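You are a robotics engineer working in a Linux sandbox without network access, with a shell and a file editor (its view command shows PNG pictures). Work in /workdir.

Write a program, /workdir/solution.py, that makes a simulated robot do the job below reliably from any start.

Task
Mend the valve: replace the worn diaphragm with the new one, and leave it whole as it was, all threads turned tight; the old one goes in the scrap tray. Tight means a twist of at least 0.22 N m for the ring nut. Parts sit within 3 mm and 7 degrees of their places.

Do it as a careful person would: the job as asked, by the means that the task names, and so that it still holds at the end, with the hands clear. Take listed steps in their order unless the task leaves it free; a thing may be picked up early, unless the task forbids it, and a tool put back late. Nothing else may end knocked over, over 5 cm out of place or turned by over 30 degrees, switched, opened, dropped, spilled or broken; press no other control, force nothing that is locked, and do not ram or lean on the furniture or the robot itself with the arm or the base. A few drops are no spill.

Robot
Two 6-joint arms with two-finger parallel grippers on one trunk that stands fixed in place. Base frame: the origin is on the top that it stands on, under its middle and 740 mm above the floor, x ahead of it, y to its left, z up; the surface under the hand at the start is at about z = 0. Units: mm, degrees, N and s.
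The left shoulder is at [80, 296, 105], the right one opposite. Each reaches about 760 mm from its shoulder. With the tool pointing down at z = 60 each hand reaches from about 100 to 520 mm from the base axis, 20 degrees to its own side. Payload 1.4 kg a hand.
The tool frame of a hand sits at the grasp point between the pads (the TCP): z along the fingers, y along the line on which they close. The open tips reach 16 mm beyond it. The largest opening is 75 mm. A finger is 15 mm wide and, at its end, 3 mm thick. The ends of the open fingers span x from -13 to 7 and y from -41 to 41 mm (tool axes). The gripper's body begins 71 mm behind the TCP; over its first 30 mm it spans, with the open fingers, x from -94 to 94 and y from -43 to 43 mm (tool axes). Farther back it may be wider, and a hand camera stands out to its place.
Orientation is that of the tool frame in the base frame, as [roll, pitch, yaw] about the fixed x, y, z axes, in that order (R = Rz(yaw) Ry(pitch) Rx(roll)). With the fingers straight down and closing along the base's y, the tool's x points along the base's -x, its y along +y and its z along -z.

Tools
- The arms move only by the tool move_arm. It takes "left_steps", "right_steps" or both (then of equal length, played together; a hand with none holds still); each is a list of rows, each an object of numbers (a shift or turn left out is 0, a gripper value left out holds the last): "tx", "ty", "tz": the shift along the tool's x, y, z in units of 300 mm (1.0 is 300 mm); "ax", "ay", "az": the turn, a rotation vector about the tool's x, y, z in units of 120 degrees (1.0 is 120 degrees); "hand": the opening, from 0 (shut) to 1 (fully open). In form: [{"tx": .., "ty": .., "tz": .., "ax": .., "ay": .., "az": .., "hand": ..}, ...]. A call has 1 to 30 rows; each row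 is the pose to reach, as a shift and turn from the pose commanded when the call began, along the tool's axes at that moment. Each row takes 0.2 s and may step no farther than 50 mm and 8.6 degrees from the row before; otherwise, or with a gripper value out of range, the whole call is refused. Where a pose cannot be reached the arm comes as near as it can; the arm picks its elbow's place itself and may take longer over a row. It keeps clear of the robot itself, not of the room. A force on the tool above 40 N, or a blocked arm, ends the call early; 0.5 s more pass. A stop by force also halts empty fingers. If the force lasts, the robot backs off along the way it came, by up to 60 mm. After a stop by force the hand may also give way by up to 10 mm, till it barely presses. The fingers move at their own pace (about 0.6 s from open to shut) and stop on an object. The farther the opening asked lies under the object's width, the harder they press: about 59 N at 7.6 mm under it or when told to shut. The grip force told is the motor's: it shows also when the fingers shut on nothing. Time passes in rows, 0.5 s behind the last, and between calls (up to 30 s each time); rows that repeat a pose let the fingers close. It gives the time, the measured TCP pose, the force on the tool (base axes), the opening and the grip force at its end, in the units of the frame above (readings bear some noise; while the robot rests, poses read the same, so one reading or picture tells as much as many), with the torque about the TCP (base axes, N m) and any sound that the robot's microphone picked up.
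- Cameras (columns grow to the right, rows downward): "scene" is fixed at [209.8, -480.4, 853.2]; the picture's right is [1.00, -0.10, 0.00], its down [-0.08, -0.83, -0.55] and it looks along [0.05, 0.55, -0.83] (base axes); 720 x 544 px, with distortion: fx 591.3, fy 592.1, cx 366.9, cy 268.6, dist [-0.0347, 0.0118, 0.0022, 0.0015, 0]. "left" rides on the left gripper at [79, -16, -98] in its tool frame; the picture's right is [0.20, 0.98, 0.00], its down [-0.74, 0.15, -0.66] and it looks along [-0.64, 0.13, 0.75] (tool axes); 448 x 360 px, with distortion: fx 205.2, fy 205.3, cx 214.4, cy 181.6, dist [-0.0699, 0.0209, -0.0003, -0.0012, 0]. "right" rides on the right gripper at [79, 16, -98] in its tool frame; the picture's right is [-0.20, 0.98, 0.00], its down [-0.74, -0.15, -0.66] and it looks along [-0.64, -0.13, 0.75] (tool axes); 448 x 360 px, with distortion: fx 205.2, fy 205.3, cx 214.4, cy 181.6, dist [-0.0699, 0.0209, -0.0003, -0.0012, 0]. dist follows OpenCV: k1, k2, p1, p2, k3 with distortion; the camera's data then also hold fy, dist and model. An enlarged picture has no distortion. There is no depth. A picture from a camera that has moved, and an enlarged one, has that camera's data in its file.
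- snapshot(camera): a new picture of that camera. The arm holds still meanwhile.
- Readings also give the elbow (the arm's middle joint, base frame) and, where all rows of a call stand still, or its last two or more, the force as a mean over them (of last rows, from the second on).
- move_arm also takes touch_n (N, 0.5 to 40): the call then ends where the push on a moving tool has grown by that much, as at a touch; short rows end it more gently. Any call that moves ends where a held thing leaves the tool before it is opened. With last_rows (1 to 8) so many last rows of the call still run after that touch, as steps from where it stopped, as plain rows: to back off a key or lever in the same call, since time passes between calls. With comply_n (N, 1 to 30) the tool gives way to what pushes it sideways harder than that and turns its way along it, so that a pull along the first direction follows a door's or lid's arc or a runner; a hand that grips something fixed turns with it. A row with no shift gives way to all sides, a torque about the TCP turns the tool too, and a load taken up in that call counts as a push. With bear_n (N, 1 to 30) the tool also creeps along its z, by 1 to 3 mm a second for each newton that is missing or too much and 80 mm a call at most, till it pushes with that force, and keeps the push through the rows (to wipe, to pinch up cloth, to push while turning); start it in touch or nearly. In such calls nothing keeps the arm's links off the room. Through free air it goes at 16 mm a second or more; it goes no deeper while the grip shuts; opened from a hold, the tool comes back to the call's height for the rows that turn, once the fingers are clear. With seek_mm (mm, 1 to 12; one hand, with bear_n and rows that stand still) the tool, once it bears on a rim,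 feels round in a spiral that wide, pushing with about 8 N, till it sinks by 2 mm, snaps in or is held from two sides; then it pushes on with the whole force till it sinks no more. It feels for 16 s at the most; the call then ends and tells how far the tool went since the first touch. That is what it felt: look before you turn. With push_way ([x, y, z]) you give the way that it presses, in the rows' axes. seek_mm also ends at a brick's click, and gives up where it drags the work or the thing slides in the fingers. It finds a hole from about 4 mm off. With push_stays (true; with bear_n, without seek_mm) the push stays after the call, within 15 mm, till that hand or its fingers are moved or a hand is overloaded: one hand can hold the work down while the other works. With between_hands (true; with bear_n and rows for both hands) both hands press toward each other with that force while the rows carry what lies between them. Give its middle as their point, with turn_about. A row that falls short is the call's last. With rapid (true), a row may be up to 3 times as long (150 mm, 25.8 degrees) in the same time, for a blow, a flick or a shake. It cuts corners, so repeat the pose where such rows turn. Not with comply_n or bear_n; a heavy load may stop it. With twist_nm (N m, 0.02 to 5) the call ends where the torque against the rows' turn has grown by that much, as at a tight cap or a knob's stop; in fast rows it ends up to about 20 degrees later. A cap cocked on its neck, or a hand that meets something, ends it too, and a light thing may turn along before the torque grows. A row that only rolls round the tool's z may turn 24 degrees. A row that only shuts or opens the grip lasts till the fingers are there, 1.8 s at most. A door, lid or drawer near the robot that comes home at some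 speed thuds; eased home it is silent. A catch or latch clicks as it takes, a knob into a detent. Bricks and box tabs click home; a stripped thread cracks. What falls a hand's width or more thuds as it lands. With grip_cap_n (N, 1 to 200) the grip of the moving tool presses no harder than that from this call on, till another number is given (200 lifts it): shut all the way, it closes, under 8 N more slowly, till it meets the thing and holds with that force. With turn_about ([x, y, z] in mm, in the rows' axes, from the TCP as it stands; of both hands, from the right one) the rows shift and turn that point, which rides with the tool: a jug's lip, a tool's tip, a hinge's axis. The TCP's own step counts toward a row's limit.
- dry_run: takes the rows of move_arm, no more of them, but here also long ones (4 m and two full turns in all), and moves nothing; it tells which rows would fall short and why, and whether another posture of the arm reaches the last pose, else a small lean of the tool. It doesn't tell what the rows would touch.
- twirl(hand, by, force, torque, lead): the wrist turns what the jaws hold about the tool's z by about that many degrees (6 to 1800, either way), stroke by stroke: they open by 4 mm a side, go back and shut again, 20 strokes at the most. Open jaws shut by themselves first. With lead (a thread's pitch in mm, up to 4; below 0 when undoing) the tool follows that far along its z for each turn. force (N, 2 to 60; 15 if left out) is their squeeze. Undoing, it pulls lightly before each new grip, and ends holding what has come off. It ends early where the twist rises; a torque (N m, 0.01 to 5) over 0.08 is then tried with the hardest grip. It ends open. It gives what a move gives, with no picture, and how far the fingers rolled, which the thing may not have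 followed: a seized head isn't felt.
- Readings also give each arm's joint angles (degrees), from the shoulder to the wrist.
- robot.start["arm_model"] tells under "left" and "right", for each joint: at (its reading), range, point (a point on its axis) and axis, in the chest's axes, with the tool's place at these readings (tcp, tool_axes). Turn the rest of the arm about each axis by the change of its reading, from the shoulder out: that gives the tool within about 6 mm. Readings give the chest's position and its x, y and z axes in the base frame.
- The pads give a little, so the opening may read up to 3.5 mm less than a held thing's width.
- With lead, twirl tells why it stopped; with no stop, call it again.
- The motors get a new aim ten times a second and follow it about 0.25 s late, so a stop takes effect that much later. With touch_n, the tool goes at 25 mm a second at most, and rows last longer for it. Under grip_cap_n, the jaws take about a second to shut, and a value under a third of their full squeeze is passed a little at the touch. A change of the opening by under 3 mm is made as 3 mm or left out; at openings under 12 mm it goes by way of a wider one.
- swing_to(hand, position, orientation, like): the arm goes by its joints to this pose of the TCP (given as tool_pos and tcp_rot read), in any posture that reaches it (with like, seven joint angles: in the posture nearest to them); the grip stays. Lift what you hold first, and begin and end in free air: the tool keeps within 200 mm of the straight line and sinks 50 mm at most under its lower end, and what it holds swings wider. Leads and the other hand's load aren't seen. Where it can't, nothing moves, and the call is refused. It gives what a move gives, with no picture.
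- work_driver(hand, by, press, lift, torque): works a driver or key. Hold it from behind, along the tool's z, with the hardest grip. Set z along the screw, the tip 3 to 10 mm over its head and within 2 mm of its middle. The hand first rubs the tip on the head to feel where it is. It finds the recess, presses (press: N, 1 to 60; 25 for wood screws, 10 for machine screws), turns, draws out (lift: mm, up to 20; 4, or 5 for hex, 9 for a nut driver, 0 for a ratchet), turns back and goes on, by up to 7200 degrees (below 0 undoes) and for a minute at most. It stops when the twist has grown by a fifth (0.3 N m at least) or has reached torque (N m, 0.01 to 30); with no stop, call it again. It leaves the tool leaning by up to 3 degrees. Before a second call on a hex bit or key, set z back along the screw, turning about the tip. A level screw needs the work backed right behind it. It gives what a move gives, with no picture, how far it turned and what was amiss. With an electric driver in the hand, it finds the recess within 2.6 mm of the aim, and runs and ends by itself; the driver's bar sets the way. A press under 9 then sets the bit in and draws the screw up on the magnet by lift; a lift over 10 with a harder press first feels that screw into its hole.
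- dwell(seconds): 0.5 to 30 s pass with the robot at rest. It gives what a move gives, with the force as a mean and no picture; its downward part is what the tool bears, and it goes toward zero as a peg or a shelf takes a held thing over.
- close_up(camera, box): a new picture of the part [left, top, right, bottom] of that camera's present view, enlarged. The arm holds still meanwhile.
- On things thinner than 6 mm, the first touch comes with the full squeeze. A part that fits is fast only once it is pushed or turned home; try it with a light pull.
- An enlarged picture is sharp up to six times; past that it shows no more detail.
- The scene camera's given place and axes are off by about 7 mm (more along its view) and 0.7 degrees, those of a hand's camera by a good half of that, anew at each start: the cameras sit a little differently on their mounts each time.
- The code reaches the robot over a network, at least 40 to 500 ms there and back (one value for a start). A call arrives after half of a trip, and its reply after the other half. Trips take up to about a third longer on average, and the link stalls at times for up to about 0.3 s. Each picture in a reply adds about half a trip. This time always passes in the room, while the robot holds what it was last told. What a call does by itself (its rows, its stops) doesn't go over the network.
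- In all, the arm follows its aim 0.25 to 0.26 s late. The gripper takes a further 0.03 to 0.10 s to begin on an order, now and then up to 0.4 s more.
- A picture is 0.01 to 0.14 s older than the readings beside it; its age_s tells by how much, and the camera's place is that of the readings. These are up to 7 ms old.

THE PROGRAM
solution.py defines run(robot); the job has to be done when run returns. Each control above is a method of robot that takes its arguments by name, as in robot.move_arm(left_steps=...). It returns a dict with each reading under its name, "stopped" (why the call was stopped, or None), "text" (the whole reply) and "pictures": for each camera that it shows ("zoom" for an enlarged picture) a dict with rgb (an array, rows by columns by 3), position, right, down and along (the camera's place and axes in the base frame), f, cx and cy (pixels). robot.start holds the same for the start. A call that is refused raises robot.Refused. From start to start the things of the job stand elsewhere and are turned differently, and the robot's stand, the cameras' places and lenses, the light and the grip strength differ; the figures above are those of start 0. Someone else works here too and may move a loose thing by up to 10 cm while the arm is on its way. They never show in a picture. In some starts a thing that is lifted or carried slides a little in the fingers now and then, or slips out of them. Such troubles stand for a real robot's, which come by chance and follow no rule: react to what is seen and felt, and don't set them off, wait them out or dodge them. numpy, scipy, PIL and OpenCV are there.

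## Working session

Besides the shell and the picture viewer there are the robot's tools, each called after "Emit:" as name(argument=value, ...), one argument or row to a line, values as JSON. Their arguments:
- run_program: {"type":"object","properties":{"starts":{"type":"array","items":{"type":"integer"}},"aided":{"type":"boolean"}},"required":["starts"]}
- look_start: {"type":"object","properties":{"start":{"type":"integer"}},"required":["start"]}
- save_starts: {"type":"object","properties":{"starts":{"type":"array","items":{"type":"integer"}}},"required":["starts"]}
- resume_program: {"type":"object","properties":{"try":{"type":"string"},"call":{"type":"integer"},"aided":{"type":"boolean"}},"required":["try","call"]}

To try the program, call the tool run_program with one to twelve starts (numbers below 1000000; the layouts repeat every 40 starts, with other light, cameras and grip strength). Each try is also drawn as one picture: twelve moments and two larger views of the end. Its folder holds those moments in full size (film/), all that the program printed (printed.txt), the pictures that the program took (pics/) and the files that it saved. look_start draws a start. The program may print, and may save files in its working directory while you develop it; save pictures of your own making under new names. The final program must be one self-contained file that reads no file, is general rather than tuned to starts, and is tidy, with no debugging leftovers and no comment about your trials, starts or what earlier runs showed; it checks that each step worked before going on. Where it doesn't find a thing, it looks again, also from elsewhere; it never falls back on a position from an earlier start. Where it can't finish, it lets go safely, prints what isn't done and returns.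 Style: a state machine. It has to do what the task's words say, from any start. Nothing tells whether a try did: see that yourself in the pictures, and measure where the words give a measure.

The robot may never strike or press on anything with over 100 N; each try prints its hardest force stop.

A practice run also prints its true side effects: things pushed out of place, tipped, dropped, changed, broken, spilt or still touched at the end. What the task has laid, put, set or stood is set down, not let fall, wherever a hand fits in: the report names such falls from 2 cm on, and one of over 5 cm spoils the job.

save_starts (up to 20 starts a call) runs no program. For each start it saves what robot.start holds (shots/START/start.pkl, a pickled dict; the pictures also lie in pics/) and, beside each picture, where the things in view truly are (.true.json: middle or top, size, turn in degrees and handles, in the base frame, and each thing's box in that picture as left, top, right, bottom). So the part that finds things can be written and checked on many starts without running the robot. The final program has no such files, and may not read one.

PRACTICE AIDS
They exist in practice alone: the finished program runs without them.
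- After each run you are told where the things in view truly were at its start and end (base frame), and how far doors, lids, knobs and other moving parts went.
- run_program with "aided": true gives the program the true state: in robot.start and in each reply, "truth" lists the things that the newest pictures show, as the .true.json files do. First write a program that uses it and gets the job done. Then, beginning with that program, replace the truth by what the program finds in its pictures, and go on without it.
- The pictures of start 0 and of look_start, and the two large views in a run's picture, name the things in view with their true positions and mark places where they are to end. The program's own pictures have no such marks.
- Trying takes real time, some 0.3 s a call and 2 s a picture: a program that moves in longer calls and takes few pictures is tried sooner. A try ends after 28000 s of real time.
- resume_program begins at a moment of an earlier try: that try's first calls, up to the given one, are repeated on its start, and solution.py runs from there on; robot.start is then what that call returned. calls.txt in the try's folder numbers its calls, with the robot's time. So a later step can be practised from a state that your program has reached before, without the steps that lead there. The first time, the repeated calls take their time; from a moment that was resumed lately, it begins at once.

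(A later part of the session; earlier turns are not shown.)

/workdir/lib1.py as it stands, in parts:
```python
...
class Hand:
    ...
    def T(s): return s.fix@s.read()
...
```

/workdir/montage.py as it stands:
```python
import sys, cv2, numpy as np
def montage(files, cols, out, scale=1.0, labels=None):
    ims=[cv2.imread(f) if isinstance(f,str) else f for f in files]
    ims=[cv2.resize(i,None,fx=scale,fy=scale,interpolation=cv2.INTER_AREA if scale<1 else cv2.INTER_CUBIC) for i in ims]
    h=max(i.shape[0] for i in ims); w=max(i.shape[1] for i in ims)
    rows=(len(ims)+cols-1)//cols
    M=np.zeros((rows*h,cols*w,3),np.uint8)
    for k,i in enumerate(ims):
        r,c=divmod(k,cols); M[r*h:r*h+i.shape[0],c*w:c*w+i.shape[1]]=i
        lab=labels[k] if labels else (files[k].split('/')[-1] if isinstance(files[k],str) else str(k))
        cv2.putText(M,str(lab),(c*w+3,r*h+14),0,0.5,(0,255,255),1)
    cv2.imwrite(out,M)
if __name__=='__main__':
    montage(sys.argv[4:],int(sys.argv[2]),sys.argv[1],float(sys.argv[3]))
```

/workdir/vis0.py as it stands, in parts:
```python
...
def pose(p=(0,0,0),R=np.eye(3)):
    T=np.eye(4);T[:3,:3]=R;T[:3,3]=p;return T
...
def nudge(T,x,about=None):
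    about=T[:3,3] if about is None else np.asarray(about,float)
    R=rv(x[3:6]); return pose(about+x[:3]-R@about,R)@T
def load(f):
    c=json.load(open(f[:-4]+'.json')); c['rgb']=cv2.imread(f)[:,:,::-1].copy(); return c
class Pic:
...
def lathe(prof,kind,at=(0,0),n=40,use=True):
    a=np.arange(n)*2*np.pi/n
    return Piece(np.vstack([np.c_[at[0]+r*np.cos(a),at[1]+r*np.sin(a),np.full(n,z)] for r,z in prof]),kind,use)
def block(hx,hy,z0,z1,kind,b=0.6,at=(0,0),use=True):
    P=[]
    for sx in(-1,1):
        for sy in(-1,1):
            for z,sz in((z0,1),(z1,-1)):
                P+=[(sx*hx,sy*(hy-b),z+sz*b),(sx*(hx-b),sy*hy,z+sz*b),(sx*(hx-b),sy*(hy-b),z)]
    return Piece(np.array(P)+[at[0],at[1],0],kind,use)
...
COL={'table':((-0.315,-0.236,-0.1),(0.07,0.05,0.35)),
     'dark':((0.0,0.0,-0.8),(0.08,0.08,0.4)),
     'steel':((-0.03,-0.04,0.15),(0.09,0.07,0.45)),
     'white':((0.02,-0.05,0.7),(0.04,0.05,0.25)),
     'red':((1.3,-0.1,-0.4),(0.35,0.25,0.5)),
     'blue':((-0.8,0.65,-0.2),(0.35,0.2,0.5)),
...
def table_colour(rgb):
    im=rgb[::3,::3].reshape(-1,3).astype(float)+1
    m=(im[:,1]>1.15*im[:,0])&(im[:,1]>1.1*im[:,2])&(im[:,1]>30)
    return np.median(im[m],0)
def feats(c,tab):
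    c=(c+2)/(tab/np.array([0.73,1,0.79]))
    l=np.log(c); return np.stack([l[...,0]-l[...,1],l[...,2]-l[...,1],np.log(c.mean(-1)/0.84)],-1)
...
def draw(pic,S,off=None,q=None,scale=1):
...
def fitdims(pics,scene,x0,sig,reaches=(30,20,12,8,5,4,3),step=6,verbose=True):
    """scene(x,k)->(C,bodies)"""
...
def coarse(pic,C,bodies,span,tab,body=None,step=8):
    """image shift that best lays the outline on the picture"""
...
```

View /workdir/view/m.png

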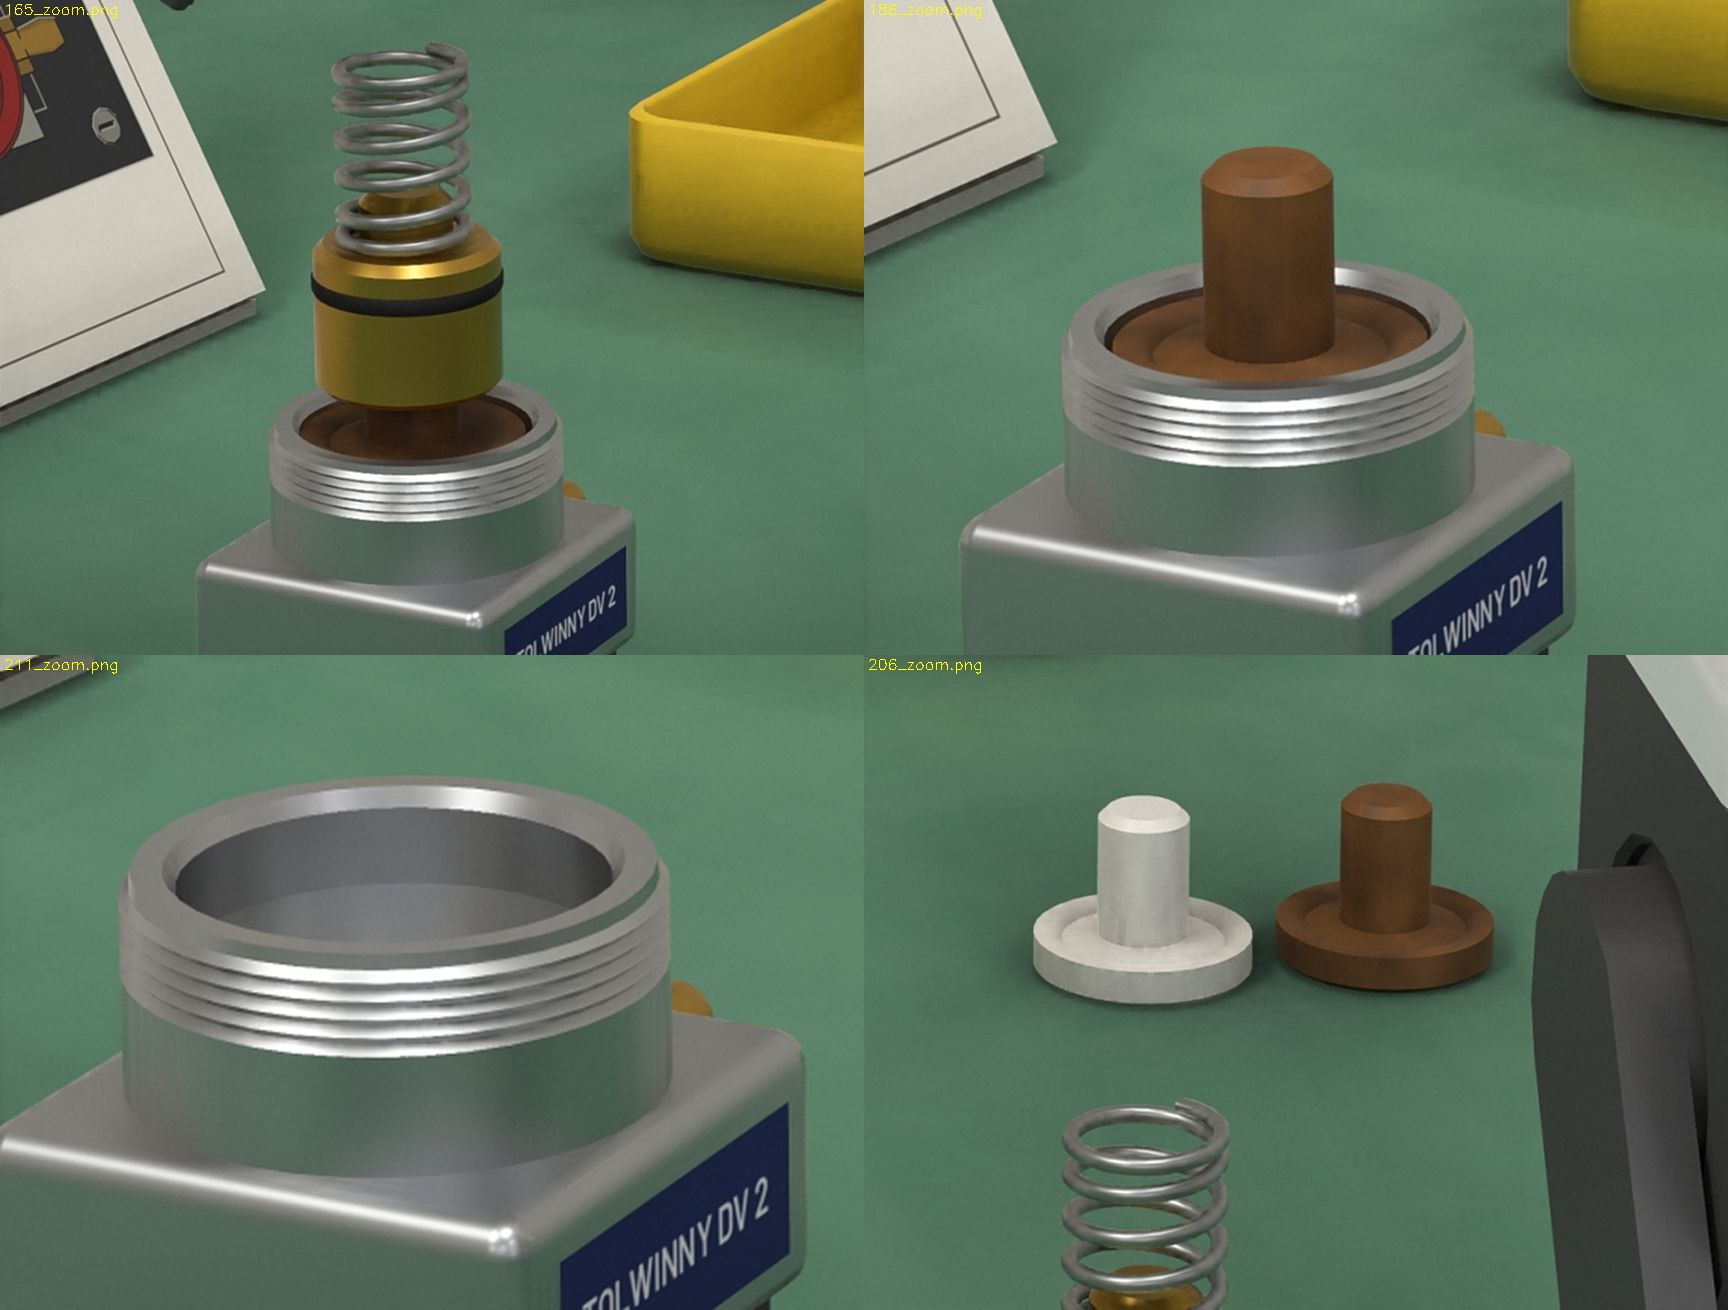

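```bash
cd /workdir && cat > lay.py <<'E'
import json,glob,pickle,numpy as np,cv2
L={}
for s in range(40):
    d={}
    for f in glob.glob(f'shots/{s}/pics/*.true.json'):
        for t in json.load(open(f))['things']:
            if 'centre' in t: d[t['name']]=t
    st=pickle.load(open(f'shots/{s}/start.pkl','rb'))
    d['L']=st['left_tool_pos'];d['R']=st['right_tool_pos'];L[s]=d
if __name__=='__main__':
    ims=[]
    for s,d in L.items():
        im=np.full((330,380,3),255,np.uint8);k=0.36
        P=lambda x,y:(int(190-y*k),int(315-x*k))
        def rect(c,a,b,yaw,col):
            u=np.array([np.cos(np.radians(yaw)),np.sin(np.radians(yaw))]);v=np.array([-u[1],u[0]])
            cv2.polylines(im,[np.array([P(*(np.array(c[:2])+i*a/2*u+j*b/2*v)) for i,j in((1,1),(1,-1),(-1,-1),(-1,1))])],True,col,2)
        for y in(300,-300): cv2.circle(im,P(60,y),12,(0,0,0),2)
        cv2.circle(im,P(0,0),16,(90,90,90),2)
        v=d.get('air cylinder') or d.get('ring nut')
        if v: rect(v['centre'],120,80,-90,(0,0,200))
        if 'scrap tray' in d: t=d['scrap tray'];rect(t['centre'],120,100,t['yaw'],(0,190,230))
        if 'leaflet' in d: t=d['leaflet'];rect(t['centre'],420,193,t['yaw'],(200,100,0))
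        if 'new diaphragm' in d: cv2.circle(im,P(*d['new diaphragm']['centre'][:2]),6,(0,150,0),-1)
        for h in 'LR': cv2.drawMarker(im,P(*d[h][:2]),(200,0,200),0,10,2)
        cv2.rectangle(im,(0,0),(379,329),(0,0,0),1);cv2.putText(im,str(s),(5,20),0,.7,(0,0,0),2);ims.append(im)
    M=np.vstack([np.hstack(ims[i*8:i*8+8]) for i in range(5)]);cv2.imwrite('view/m.png',cv2.resize(M,None,fx=.65,fy=.65,interpolation=cv2.INTER_AREA))
    for s,d in L.items():
        v=d.get('air cylinder') or d.get('ring nut');t=d.get('leaflet')
        u=np.array([np.cos(np.radians(t['yaw']+90)),np.sin(np.radians(t['yaw']+90))])
        f=lambda p: round(float((np.array(t['centre'][:2])-p[:2])@u-96.5)) 
        print(s,v and v['centre'][:2],'dia',d.get('new diaphragm',{}).get('centre'),'tray',d.get('scrap tray',{}).get('centre'),'leaf',t['centre'][:2],t['yaw'],'gap v',v and f(v['centre']),'d','new diaphragm' in d and f(d['new diaphragm']['centre']),'t','scrap tray' in d and f(d['scrap tray']['centre']))
E
python3 lay.py
```

```text
0 [310.0, 100.0] dia [318.0, 217.0, 13.0] tray [370.0, -230.0, 16.0] leaf [528.0, 212.0] -71.0 gap v 146 d 100 t 197
1 [310.0, 100.0] dia [240.0, -72.0, 13.0] tray [309.0, -184.0, 16.0] leaf [638.0, -16.0] -103.0 gap v 249 d 279 t 186
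2 [310.0, -150.0] dia [424.0, -264.0, 13.0] tray [370.0, -480.0, 16.0] leaf [617.0, -185.0] -86.0 gap v 207 d 102 t 170
3 [260.0, -200.0] dia [217.0, -481.0, 13.0] tray [303.0, -357.0, 16.0] leaf [537.0, -268.0] -90.0 gap v 180 d 224 t 138
4 [310.0, 200.0] dia [372.0, 75.0, 13.0] tray [370.0, -130.0, 16.0] leaf [568.0, 63.0] -91.0 gap v 164 d 100 t 98
5 [310.0, -150.0] dia [291.0, -360.0, 13.0] tray [370.0, -480.0, 16.0] leaf [519.0, -116.0] -84.0 gap v 115 d 156 t 90
6 [160.0, -150.0] dia [173.0, -31.0, 13.0] tray [220.0, -480.0, 16.0] leaf [448.0, -116.0] -102.0 gap v 178 d 190 t 51
7 [310.0, 200.0] dia [97.0, 130.0, 13.0] tray [370.0, -130.0, 16.0] leaf [610.0, 89.0] -95.0 gap v 212 d 418 t 123
8 [310.0, 0.0] dia [191.0, 74.0, 13.0] tray [248.0, -173.0, 16.0] leaf [536.0, -65.0] -110.0 gap v 138 d 275 t 137
9 [210.0, -100.0] dia [285.0, -277.0, 13.0] tray [270.0, -430.0, 16.0] leaf [509.0, -42.0] -72.0 gap v 206 d 189 t 251
10 [310.0, -100.0] dia [290.0, -225.0, 13.0] tray [370.0, -430.0, 16.0] leaf [513.0, -94.0] -95.0 gap v 105 d 114 t 17
11 [310.0, 100.0] dia [242.0, 14.0, 13.0] tray [346.0, -145.0, 16.0] leaf [486.0, 184.0] -89.0 gap v 81 d 150 t 49
12 [310.0, 200.0] dia [187.0, 65.0, 13.0] tray [370.0, -130.0, 16.0] leaf [588.0, 258.0] -92.0 gap v 179 d 298 t 108
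13 [310.0, -200.0] dia [190.0, -147.0, 13.0] tray [255.0, -334.0, 16.0] leaf [543.0, -218.0] -70.0 gap v 116 d 211 t 214
14 [310.0, 100.0] dia [139.0, -24.0, 13.0] tray [372.0, -62.0, 16.0] leaf [584.0, 187.0] -80.0 gap v 188 d 378 t 156
15 [260.0, -200.0] dia [214.0, -334.0, 13.0] tray [347.0, -311.0, 16.0] leaf [537.0, -104.0] -90.0 gap v 180 d 226 t 94
16 [310.0, 100.0] dia [362.0, -119.0, 13.0] tray [240.0, -98.0, 16.0] leaf [612.0, 174.0] -105.0 gap v 176 d 69 t 192
17 [260.0, -200.0] dia [330.0, -396.0, 13.0] tray [320.0, -530.0, 16.0] leaf [582.0, -280.0] -94.0 gap v 230 d 147 t 147
18 [260.0, -200.0] dia [309.0, -377.0, 13.0] tray [196.0, -395.0, 16.0] leaf [544.0, -205.0] -83.0 gap v 185 d 158 t 272
19 [310.0, -150.0] dia [277.0, -453.0, 13.0] tray [393.0, -253.0, 16.0] leaf [635.0, -159.0] -91.0 gap v 229 d 256 t 144
20 [310.0, 200.0] dia [336.0, 57.0, 13.0] tray [370.0, -130.0, 16.0] leaf [598.0, 80.0] -92.0 gap v 196 d 165 t 124
21 [210.0, -100.0] dia [147.0, -239.0, 13.0] tray [270.0, -430.0, 16.0] leaf [499.0, -102.0] -107.0 gap v 180 d 200 t 27
22 [310.0, 100.0] dia [180.0, -134.0, 13.0] tray [336.0, -95.0, 16.0] leaf [598.0, 87.0] -89.0 gap v 191 d 325 t 169
23 [310.0, -200.0] dia [395.0, -407.0, 13.0] tray [263.0, -414.0, 16.0] leaf [601.0, -254.0] -90.0 gap v 194 d 110 t 242
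24 [310.0, 200.0] dia [142.0, 46.0, 13.0] tray [256.0, -90.0, 16.0] leaf [590.0, 214.0] -109.0 gap v 164 d 272 t 120
25 [310.0, 100.0] dia [413.0, -33.0, 13.0] tray [246.0, -177.0, 16.0] leaf [643.0, 40.0] -85.0 gap v 230 d 139 t 318
26 [310.0, -150.0] dia [219.0, -188.0, 13.0] tray [329.0, -343.0, 16.0] leaf [540.0, -222.0] -96.0 gap v 140 d 226 t 101
27 [310.0, -150.0] dia [365.0, -350.0, 13.0] tray [370.0, -480.0, 16.0] leaf [649.0, -178.0] -84.0 gap v 238 d 204 t 213
28 [260.0, -100.0] dia [346.0, -276.0, 13.0] tray [320.0, -430.0, 16.0] leaf [536.0, -168.0] -91.0 gap v 181 d 92 t 115
29 [310.0, 200.0] dia [218.0, 84.0, 13.0] tray [214.0, -72.0, 16.0] leaf [593.0, 240.0] -108.0 gap v 160 d 212 t 168
30 [310.0, 200.0] dia [251.0, 59.0, 13.0] tray [370.0, -130.0, 16.0] leaf [584.0, 189.0] -96.0 gap v 177 d 221 t 83
31 [310.0, 200.0] dia [206.0, -68.0, 13.0] tray [203.0, 49.0, 16.0] leaf [594.0, 269.0] -73.0 gap v 195 d 373 t 342
32 [310.0, -150.0] dia [378.0, -450.0, 13.0] tray [362.0, -316.0, 16.0] leaf [620.0, -281.0] -92.0 gap v 218 d 139 t 160
33 [310.0, 100.0] dia [395.0, 135.0, 13.0] tray [370.0, -230.0, 16.0] leaf [583.0, 60.0] -102.0 gap v 179 d 103 t 52
34 [310.0, 200.0] dia [291.0, 38.0, 13.0] tray [370.0, -130.0, 16.0] leaf [632.0, 111.0] -93.0 gap v 230 d 240 t 153
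35 [210.0, -150.0] dia [107.0, -97.0, 13.0] tray [274.0, -338.0, 16.0] leaf [516.0, -103.0] -83.0 gap v 213 d 309 t 172
36 [310.0, 100.0] dia [207.0, 91.0, 13.0] tray [370.0, -230.0, 16.0] leaf [490.0, 128.0] -86.0 gap v 85 d 188 t 48
37 [310.0, 100.0] dia [213.0, -82.0, 13.0] tray [335.0, -132.0, 16.0] leaf [618.0, -14.0] -104.0 gap v 230 d 280 t 150
38 [310.0, -150.0] dia [370.0, -80.0, 13.0] tray [304.0, -346.0, 16.0] leaf [570.0, -126.0] -79.0 gap v 163 d 91 t 207
39 [310.0, 200.0] dia [233.0, 83.0, 13.0] tray [370.0, -130.0, 16.0] leaf [500.0, 287.0] -92.0 gap v 90 d 163 t 19
```

View /workdir/view/m.png

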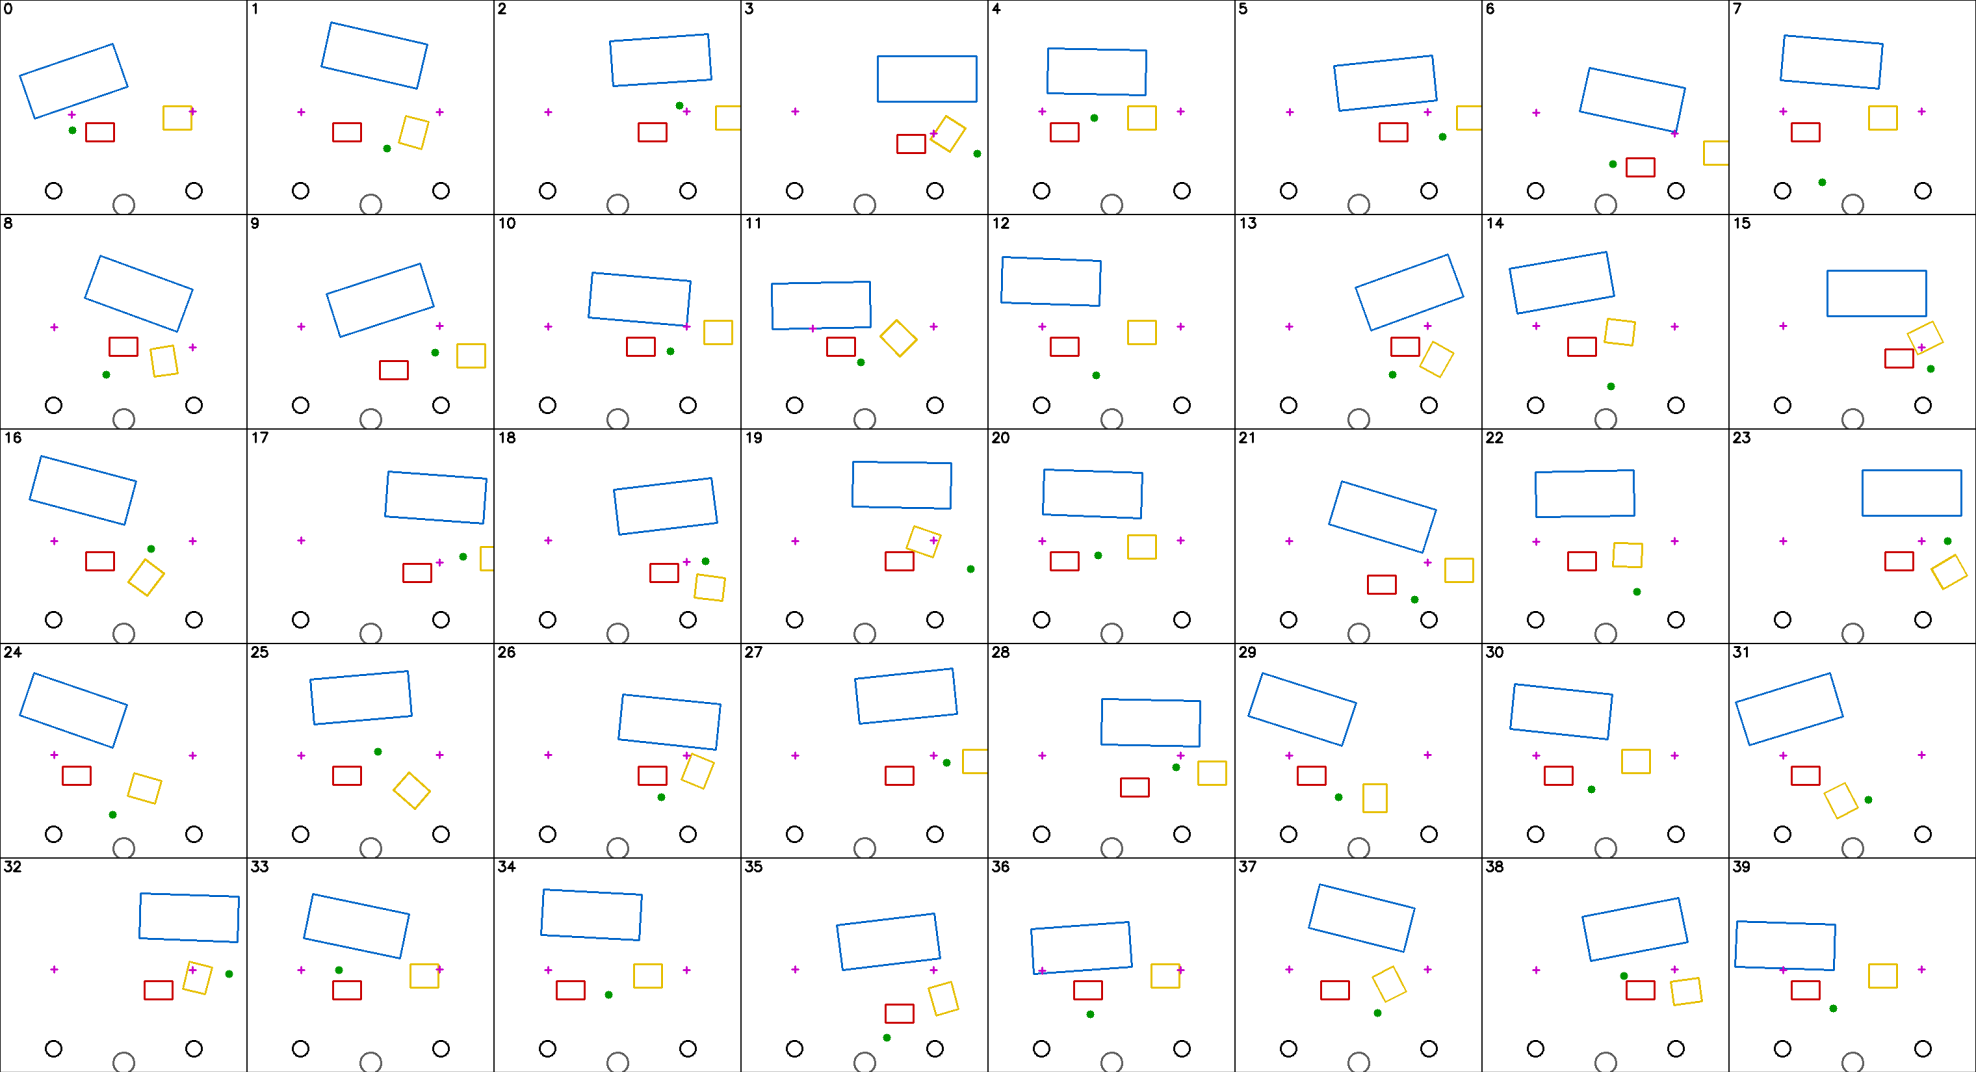

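```bash
cd /workdir && cat > col.py <<'E'
from vis0 import *
import glob
np.set_printoptions(suppress=True,precision=2,linewidth=200)
acc={}
for s in range(40):
    for cam in('scene','left','right'):
        f=f'shots/{s}/pics/000_{cam}.png';c=load(f);im=c['rgb'].astype(np.float32)
        try: tab=table_colour(c['rgb'])
        except: continue
        F=feats(im,tab)
        acc.setdefault('tabrgb',[]).append(np.r_[np.log(tab[0]/tab[1]),np.log(tab[2]/tab[1]),tab[1]])
        for t in json.load(open(f[:-4]+'.true.json'))['things']:
            if 'box' not in t: continue
            l,tp,r,b=[max(0,v) for v in t['box']];X=F[tp:b,l:r]
            if X.size==0: continue
            n=t['name']
            m={'new diaphragm':(X[...,2]>0.3)&(X[...,0]>-0.15),'air cylinder':(X[...,1]>0.25),'ring nut':(X[...,0]>0.5)&(X[...,1]>-0.6),'scrap tray':(X[...,1]<-0.7)}.get(n)
            if m is None: continue
            m=cv2.erode(m.astype(np.uint8),np.ones((3,3)))>0
            if m.sum()>20: acc.setdefault(n,[]).append(np.r_[np.percentile(X[m],[5,50,95],axis=0).T.ravel()])
for k,v in acc.items():
    v=np.array(v);print(k,len(v));print(np.percentile(v,[0,10,50,90,100],axis=0))
E
python3 col.py
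python3 - <<'E'
import sys;sys.path.insert(0,'/workdir')
from montage import montage
montage([f'/workdir/shots/{s}/pics/000_scene.png' for s in range(0,40,2)],5,'/workdir/view/m.png',0.52,labels=list(range(0,40,2)))
E
```

```text
tabrgb 120
[[ -0.41  -0.32  86.  ]
 [ -0.37  -0.28 106.9 ]
 [ -0.32  -0.23 125.  ]
 [ -0.28  -0.18 146.1 ]
 [ -0.22  -0.15 169.  ]]
new diaphragm 49
[[-0.04 -0.    0.01 -0.13 -0.1  -0.09  0.32  0.39  0.53]
 [-0.03  0.01  0.03 -0.11 -0.09 -0.08  0.34  0.48  0.63]
 [ 0.02  0.04  0.05 -0.1  -0.08 -0.07  0.4   0.62  0.76]
 [ 0.04  0.06  0.08 -0.09 -0.07 -0.05  0.52  0.68  0.84]
 [ 0.05  0.08  0.1  -0.07 -0.06 -0.02  0.62  0.77  0.94]]
air cylinder 52
[[-0.98 -0.8  -0.39  0.28  0.34  0.46 -2.6  -2.08 -1.88]
 [-0.85 -0.69 -0.36  0.32  0.44  0.55 -1.47 -0.78 -0.57]
 [-0.77 -0.61 -0.13  0.41  0.54  0.61 -0.88 -0.59 -0.17]
 [-0.36  0.05  0.64  0.48  0.58  0.64 -0.69 -0.37  0.11]
 [ 0.97  1.34  1.71  0.5   0.61  1.05 -0.58 -0.04  0.47]]
ring nut 62
[[ 0.52  0.7   1.04 -0.51 -0.34 -0.18 -1.71 -0.88 -0.62]
 [ 0.69  0.96  1.16 -0.47 -0.27 -0.12 -1.14 -0.77 -0.55]
 [ 0.79  1.1   1.37 -0.36 -0.2   0.03 -0.85 -0.66 -0.26]
 [ 0.94  1.23  1.49 -0.26 -0.1   0.1  -0.68 -0.34  0.02]
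 [ 1.01  1.29  1.59 -0.16 -0.07  0.37 -0.51  0.01  0.27]]
scrap tray 74
[[ 0.12  0.18  0.26 -3.26 -1.66 -1.26 -0.86 -0.3   0.06]
 [ 0.14  0.2   0.28 -2.74 -1.5  -1.18 -0.61 -0.09  0.14]
 [ 0.19  0.23  0.31 -2.14 -1.2  -0.93 -0.44  0.1   0.32]
 [ 0.21  0.26  0.34 -1.85 -0.87 -0.74 -0.21  0.36  0.55]
 [ 0.24  0.29  0.37 -1.52 -0.8  -0.72 -0.08  0.53  0.65]]
```

View /workdir/view/m.png

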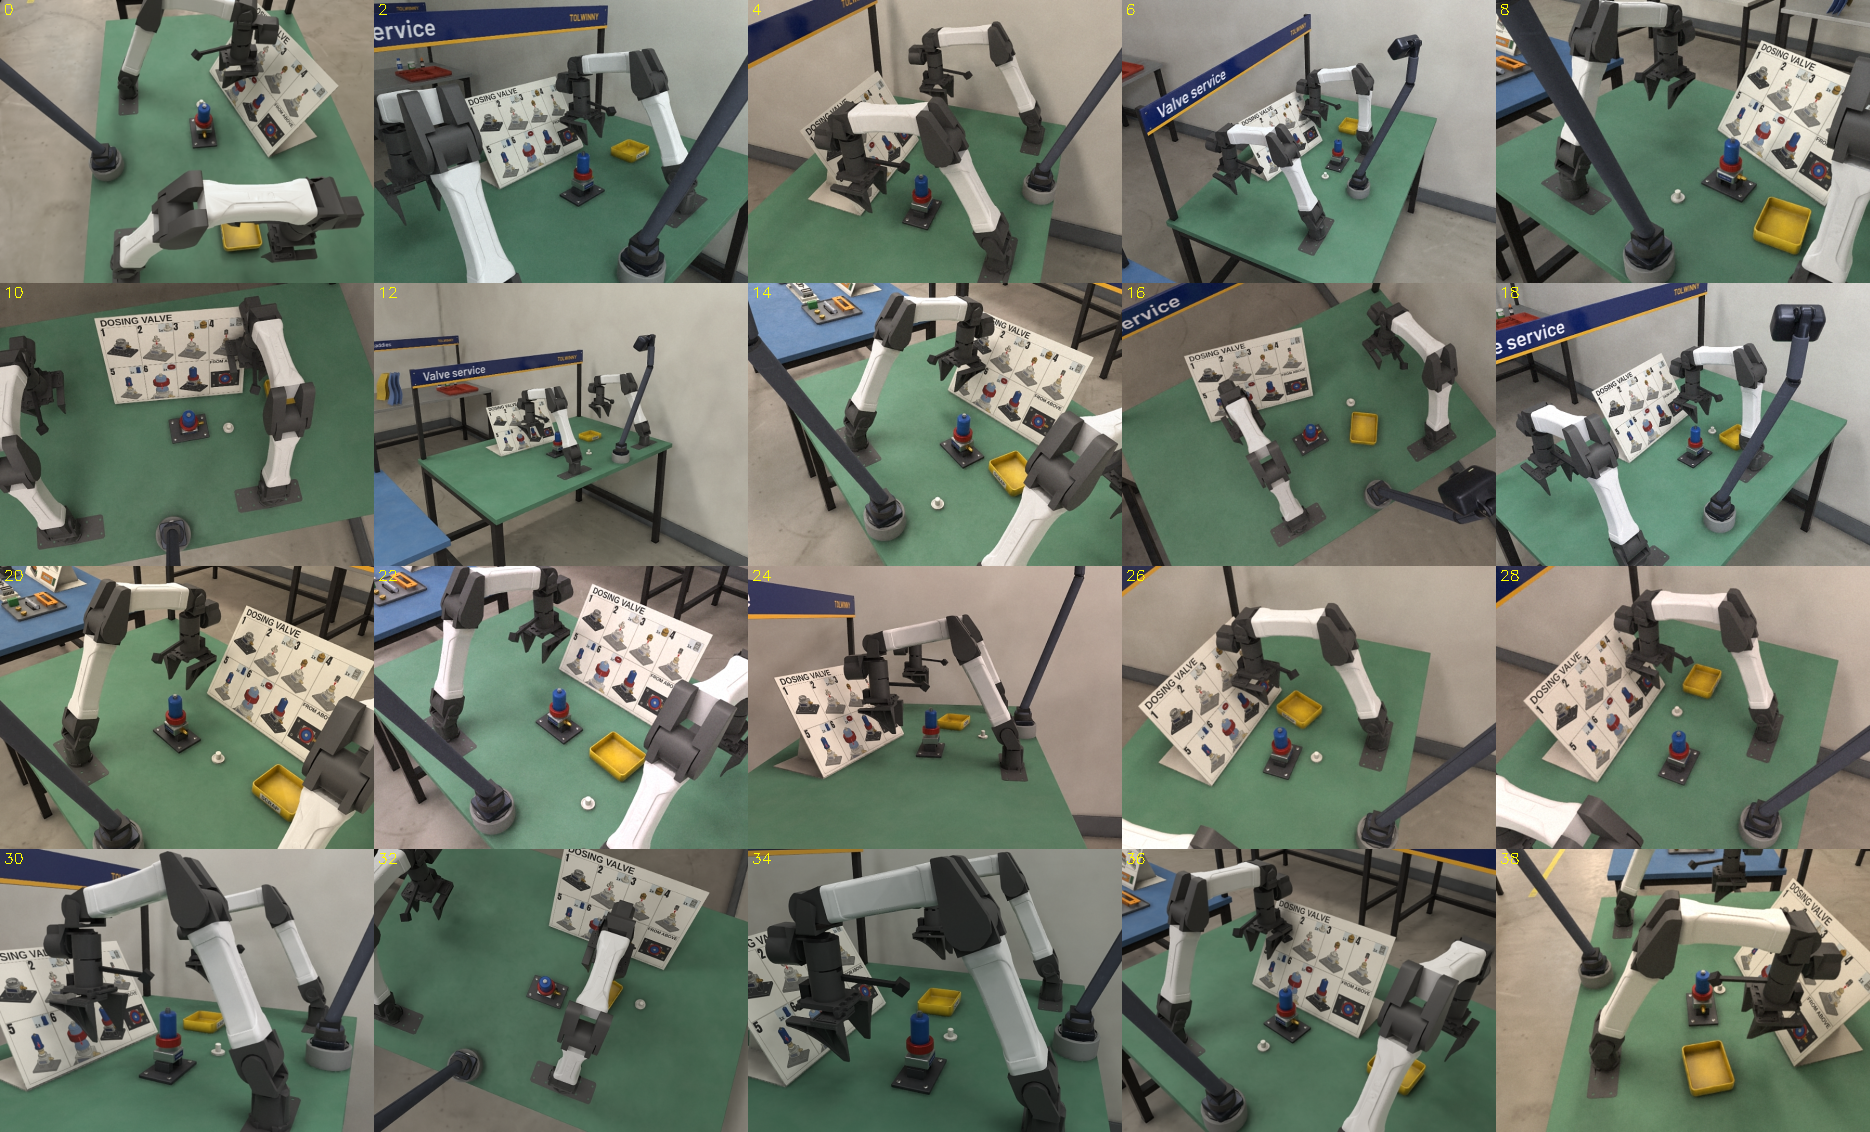

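```bash
cd /workdir && cat > col2.py <<'E'
from vis0 import *
np.set_printoptions(suppress=True,precision=2,linewidth=200)
d='runs/011_start30/pics/'
def st(n,box,name,tabn=None):
    c=load(d+n+'_zoom.png');tab=table_colour(load(d+(tabn or n)+'_zoom.png')['rgb']);F=feats(cv2.GaussianBlur(c['rgb'].astype(np.float32),(0,0),.8),tab)
    l,t,r,b=box;X=F[t:b,l:r].reshape(-1,3);print(name.ljust(16),np.percentile(X,[5,50,95],axis=0).T.ravel())
st('186',(290,170,385,290),'brown stem')
st('186',(220,275,280,300),'brown disc')
st('198',(175,185,310,205),'brown held')
st('198',(220,250,265,320),'brown held stem')
st('205',(120,260,215,350),'brown table')
st('205',(310,285,390,350),'white')
st('165',(268,275,412,325),'piston side')
st('165',(290,218,390,232),'piston top')
st('170',(180,100,280,135),'piston side hand')
st('182',(190,98,250,112),'piston side hand')
st('182',(175,150,270,160),'piston top hand')
st('170',(10,280,90,340),'finger')
st('170',(100,180,112,240),'finger inner')
st('170',(340,220,420,340),'finger')
st('210',(170,130,290,160),'bore')
st('210',(225,182,238,195),'hole')
st('211',(150,380,520,420),'collar side')
st('211',(50,505,380,540),'block side')
st('209',(60,130,120,200),'plate')
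st('209',(320,80,350,190),'plate')
st('182',(140,100,160,160),'shadow')
E
python3 col2.py; python3 montage.py view/m.png 3 1.4 runs/011_start30/pics/{170,175,182,191,198,210}_zoom.png
```

```text
brown stem       [ 0.4   0.42  0.46 -0.65 -0.58 -0.49 -0.8  -0.68 -0.51]
brown disc       [ 0.36  0.4   0.43 -0.6  -0.47 -0.39 -0.66 -0.44 -0.35]
brown held       [ 0.02  0.38  0.41 -0.65 -0.5  -0.33 -0.7  -0.51 -0.25]
brown held stem  [ 0.34  0.4   0.43 -0.67 -0.62 -0.39 -1.48 -0.75 -0.61]
brown table      [ 0.33  0.38  0.42 -0.64 -0.49 -0.39 -0.7  -0.49 -0.23]
white            [-0.33  0.04  0.05 -0.24 -0.09 -0.08 -0.2   0.56  0.7 ]
piston side      [ 0.04  0.11  0.25 -1.17 -1.11 -0.87 -0.59 -0.5  -0.12]
piston top       [ 0.07  0.26  0.41 -1.52 -0.9  -0.54 -0.72  0.19  0.76]
piston side hand [ 0.    0.06  0.33 -1.15 -1.08 -0.09 -1.26 -0.55 -0.17]
piston side hand [-0.1  -0.07 -0.05 -0.89 -0.84 -0.63 -0.58 -0.56 -0.5 ]
piston top hand  [ 0.03  0.28  0.31 -1.04 -0.98 -0.07 -0.34 -0.13  0.34]
finger           [-0.07 -0.04  0.06 -0.09 -0.07 -0.06 -0.92 -0.89 -0.47]
finger inner     [-0.04 -0.02  0.04 -0.1  -0.07 -0.06 -0.94 -0.9  -0.34]
finger           [-0.07 -0.02  0.02 -0.18 -0.12 -0.06 -1.08 -1.   -0.84]
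bore             [ 0.02  0.02  0.03 -0.06 -0.05 -0.04  0.32  0.33  0.36]
hole             [ 0.03  0.04  0.04 -0.04 -0.03 -0.02 -0.87 -0.82 -0.77]
collar side      [-0.17 -0.1   0.04 -0.15 -0.11 -0.03 -0.29 -0.13  0.  ]
block side       [-0.2  -0.19 -0.17 -0.16 -0.16 -0.15 -0.21 -0.19 -0.18]
plate            [ 0.02  0.03  0.04 -0.05 -0.04 -0.03 -0.58 -0.43 -0.37]
plate            [ 0.02  0.03  0.04 -0.04 -0.03 -0.02 -0.42 -0.29 -0.23]
shadow           [-0.3  -0.29 -0.28 -0.24 -0.23 -0.22 -0.39 -0.27 -0.2 ]
```

View /workdir/view/m.png

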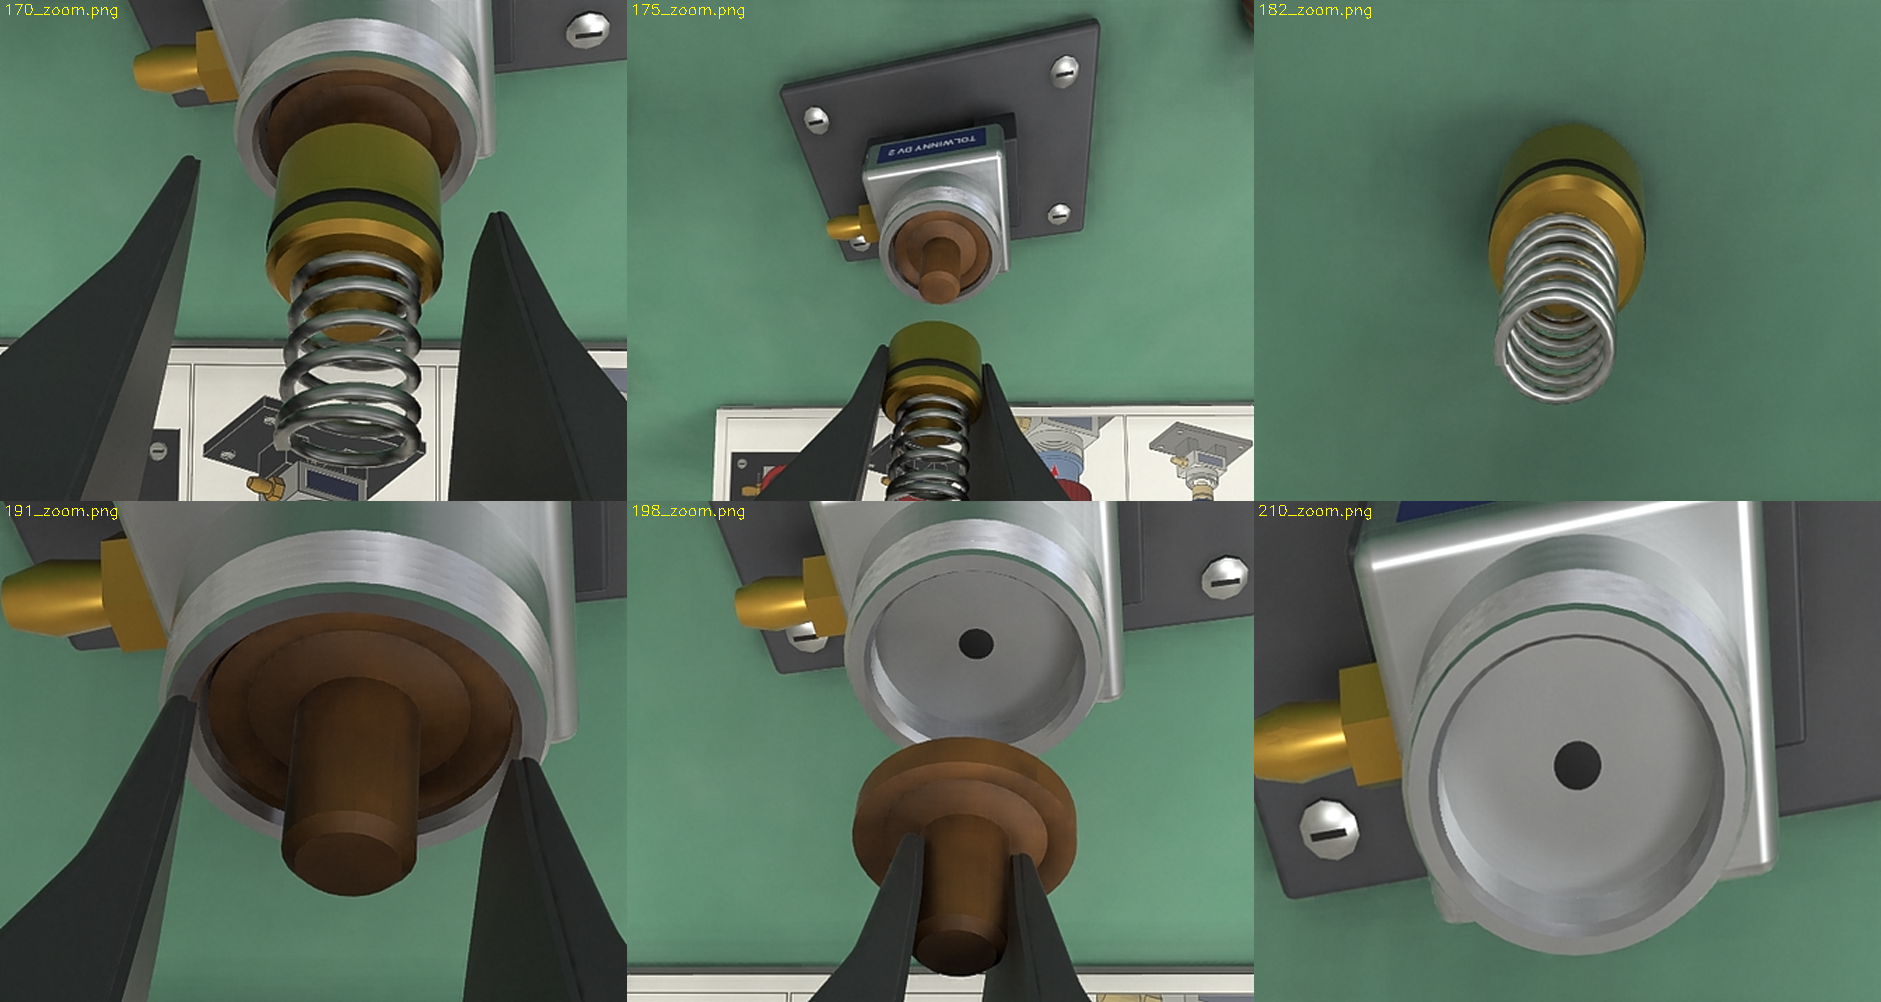

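```bash
cd /workdir && cat > dims3.py <<'E'
from vis0 import *
import vis0
from montage import montage
np.set_printoptions(suppress=True,precision=2,linewidth=200)
COL.update({"table":((-0.31,-0.236,-0.1),(0.05,0.04,0.35)),"dark":((0.0,-0.05,-0.75),(0.07,0.07,0.4)),"steel":((-0.03,-0.06,0.15),(0.08,0.06,0.4)),"white":((0.04,-0.08,0.62),(0.04,0.04,0.2)),"red":((1.1,-0.2,-0.6),(0.3,0.2,0.5)),"blue":((-0.62,0.54,-0.55),(0.25,0.15,0.5)),"brown":((0.4,-0.53,-0.55),(0.07,0.12,0.3)),"brass":((0.15,-1.1,-0.2),(0.15,0.35,0.5))})
d='runs/011_start30/pics/'
D=dict(rd=17,td=6,rs=7,hs=24,rt=5,rp=14,cb=.5,hp=20,rc=12,o0=15,o1=17.5,ro=14.3,rb=7,rcol=22,hc=68.5,rct=21,rh=3,zf=62)
names=list(D);nd=len(names)
def dia(d,k): return [lathe([(d['rd'],0),(d['rd'],d['td'])],k),lathe([(d['rs'],d['td']),(d['rs'],d['hs']),(d['rt'],26)],k)]
def pis(d): return [lathe([(d['rp']-d['cb'],0),(d['rp'],d['cb']),(d['rp'],d['hp']),(d['rc'],22)],'brass'),lathe([(d['rp']+.02,d['o0']),(d['ro'],d['o0']+.7),(d['ro'],d['o1']-.7),(d['rp']+.02,d['o1'])],'dark'),lathe([(10.5,22),(10.5,50)],'steel',use=False)]
def body(d,empty=False): return [block(40,60,-0.5,8,'dark'),block(25,25,30,52,'steel',1.5)]+[lathe([(4.8,8),(4.8,8.8),(2.9,10.4)],'steel',(a*28,b*48),n=16) for a in(-1,1) for b in(-1,1)]+[block(17.5,7.5,8,30,'dark',at=(0,b*22.5)) for b in(-1,1)]+[block(7,12,33,48,'brass',at=(0,-37),use=False)]+[lathe([(d['rcol'],52),(d['rcol'],d['hc']),(d['rct'],70)],'steel')]
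views=[('206',lambda d:[(dia(d,'white'),pose([252,59,0])),(dia(d,'brown'),pose([220,38,0]))]),
('183',lambda d:[(pis(d),pose([184,225,0]))]),
('165',lambda d:[(pis(d),pose([311,201,76])),(body(d),pose([310,200,0]))]),
('186',lambda d:[(dia(d,'brown')[1:],pose([310,201,62])),(body(d),pose([310,200,0]))]),
('182',lambda d:[(pis(d),pose([184,225,0]))]),
('164',lambda d:[(pis(d),pose([311,201,76])),(body(d),pose([310,200,0]))]),
('167',lambda d:[(pis(d),pose([311,201,76])),(body(d),pose([310,200,0]))]),
('188',lambda d:[(dia(d,'brown')[1:],pose([310,201,62])),(body(d),pose([310,200,0]))]),
('209',lambda d:[(body(d),pose([310,200,0]))]),
]
pics=[Pic(load(d+n+'_zoom.png')) for n,_ in views]
def scene(x,k):
    v=x[nd+9*k:nd+9*k+9];B=views[k][1](dict(zip(names,x[:nd])));c=B[0][1][:3,3]
    B[0]=(B[0][0],nudge(B[0][1],np.r_[v[6:9],0,0,0]))
    return nudge(pics[k].T,v[:6],c),B
scene.active=lambda i,k: i<nd or (i-nd)//9==k
x0=np.r_[[D[n] for n in names],np.zeros(9*len(views))]
for k in range(len(views)):
    C,B=scene(x0,k); sh,sc=coarse(pics[k],C,B,150 if k<4 else 45,table_colour(pics[k].rgb)); print(sh.round(1),sc)
    x0[nd+9*k:nd+9*k+3]=-sh
sig=np.r_[np.full(nd,1.),np.tile([5,5,5,1,1,1,.7,.7,.02],4),np.tile([5,5,5,3,3,3,.7,.7,.02],5)]
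x,sd,data=fitdims(pics,scene,x0,sig,(20,14,10,8,6,4,3,3),step=4)
for n,v,s in zip(names,x,sd): print(n,round(v,2),round(s,2),end='; ')
print();print(x[nd:].reshape(-1,9).round(2))
montage([draw(p,d[3],d[1],d[2],1 if k<4 else 1.5) for k,(p,d) in enumerate(zip(pics,data))],3,'view/m.png',.9)
E
python3 dims3.py
```

```text
[ 4.5 -0.6  5.5] 0.5846872151298701
[ 3.7 -0.8  4.3] 0.6948633493989659
[3.5 0.4 4.1] 0.5045630100933183
[3.3 0.3 4. ] 0.44116610063365047
[-3.1  0.1 -1.2] 0.5170817978988234
[-2.6 -1.3 -0.9] 0.4054101584415982
[-1.1  0.1 -0.6] 0.4245225474910417
[-1.8  0.2 -0.7] 0.3885346088837319
[-1.5  0.2 -0.5] 0.34944688327134854
20 2881 found 0.90 inl 0.77 med 0.29
14 2856 found 0.88 inl 0.79 med 0.24
10 2859 found 0.90 inl 0.79 med 0.23
8 2862 found 0.91 inl 0.80 med 0.22
6 2865 found 0.90 inl 0.79 med 0.19
4 2864 found 0.89 inl 0.79 med 0.18
3 2865 found 0.88 inl 0.80 med 0.18
3 2866 found 0.88 inl 0.80 med 0.18
rd 16.85 0.07; td 6.0 0.15; rs 7.04 0.02; hs 24.38 0.09; rt 5.35 0.12; rp 14.06 0.03; cb 0.49 0.17; hp 20.16 0.16; rc 12.33 0.16; o0 14.22 0.13; o1 17.23 0.78; ro 14.43 0.06; rb 7.0 1.0; rcol 22.11 0.04; hc 67.86 0.13; rct 21.06 0.07; rh 3.0 1.0; zf 62.0 1.0; 
[[-5.75  4.93 -3.57 -0.09 -0.35 -0.56 -0.05  0.32 -0.  ]
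 [-5.9   5.78 -1.72 -0.02 -0.23  0.03  0.04 -0.1  -0.  ]
 [-5.52  2.8  -2.92  0.01 -0.49 -1.66 -0.21 -0.65  0.  ]
 [-5.77  3.45 -2.66  0.28 -0.31 -1.83 -0.55 -0.58  0.  ]
 [ 2.63  0.61  1.92  0.34 -2.03 -0.52  0.01 -0.01 -0.  ]
 [-0.69  0.87  2.67  0.5  -2.1  -0.61 -0.49 -0.18 -0.  ]
 [-1.65 -0.28  2.55  0.51 -1.53 -0.67 -0.02 -0.24  0.  ]
 [-0.31 -0.66  3.05  0.55 -1.78 -0.92  0.16 -0.05  0.  ]
 [ 2.09 -0.11  3.41  0.62 -1.88 -0.99 -0.01 -0.   -0.  ]]
```

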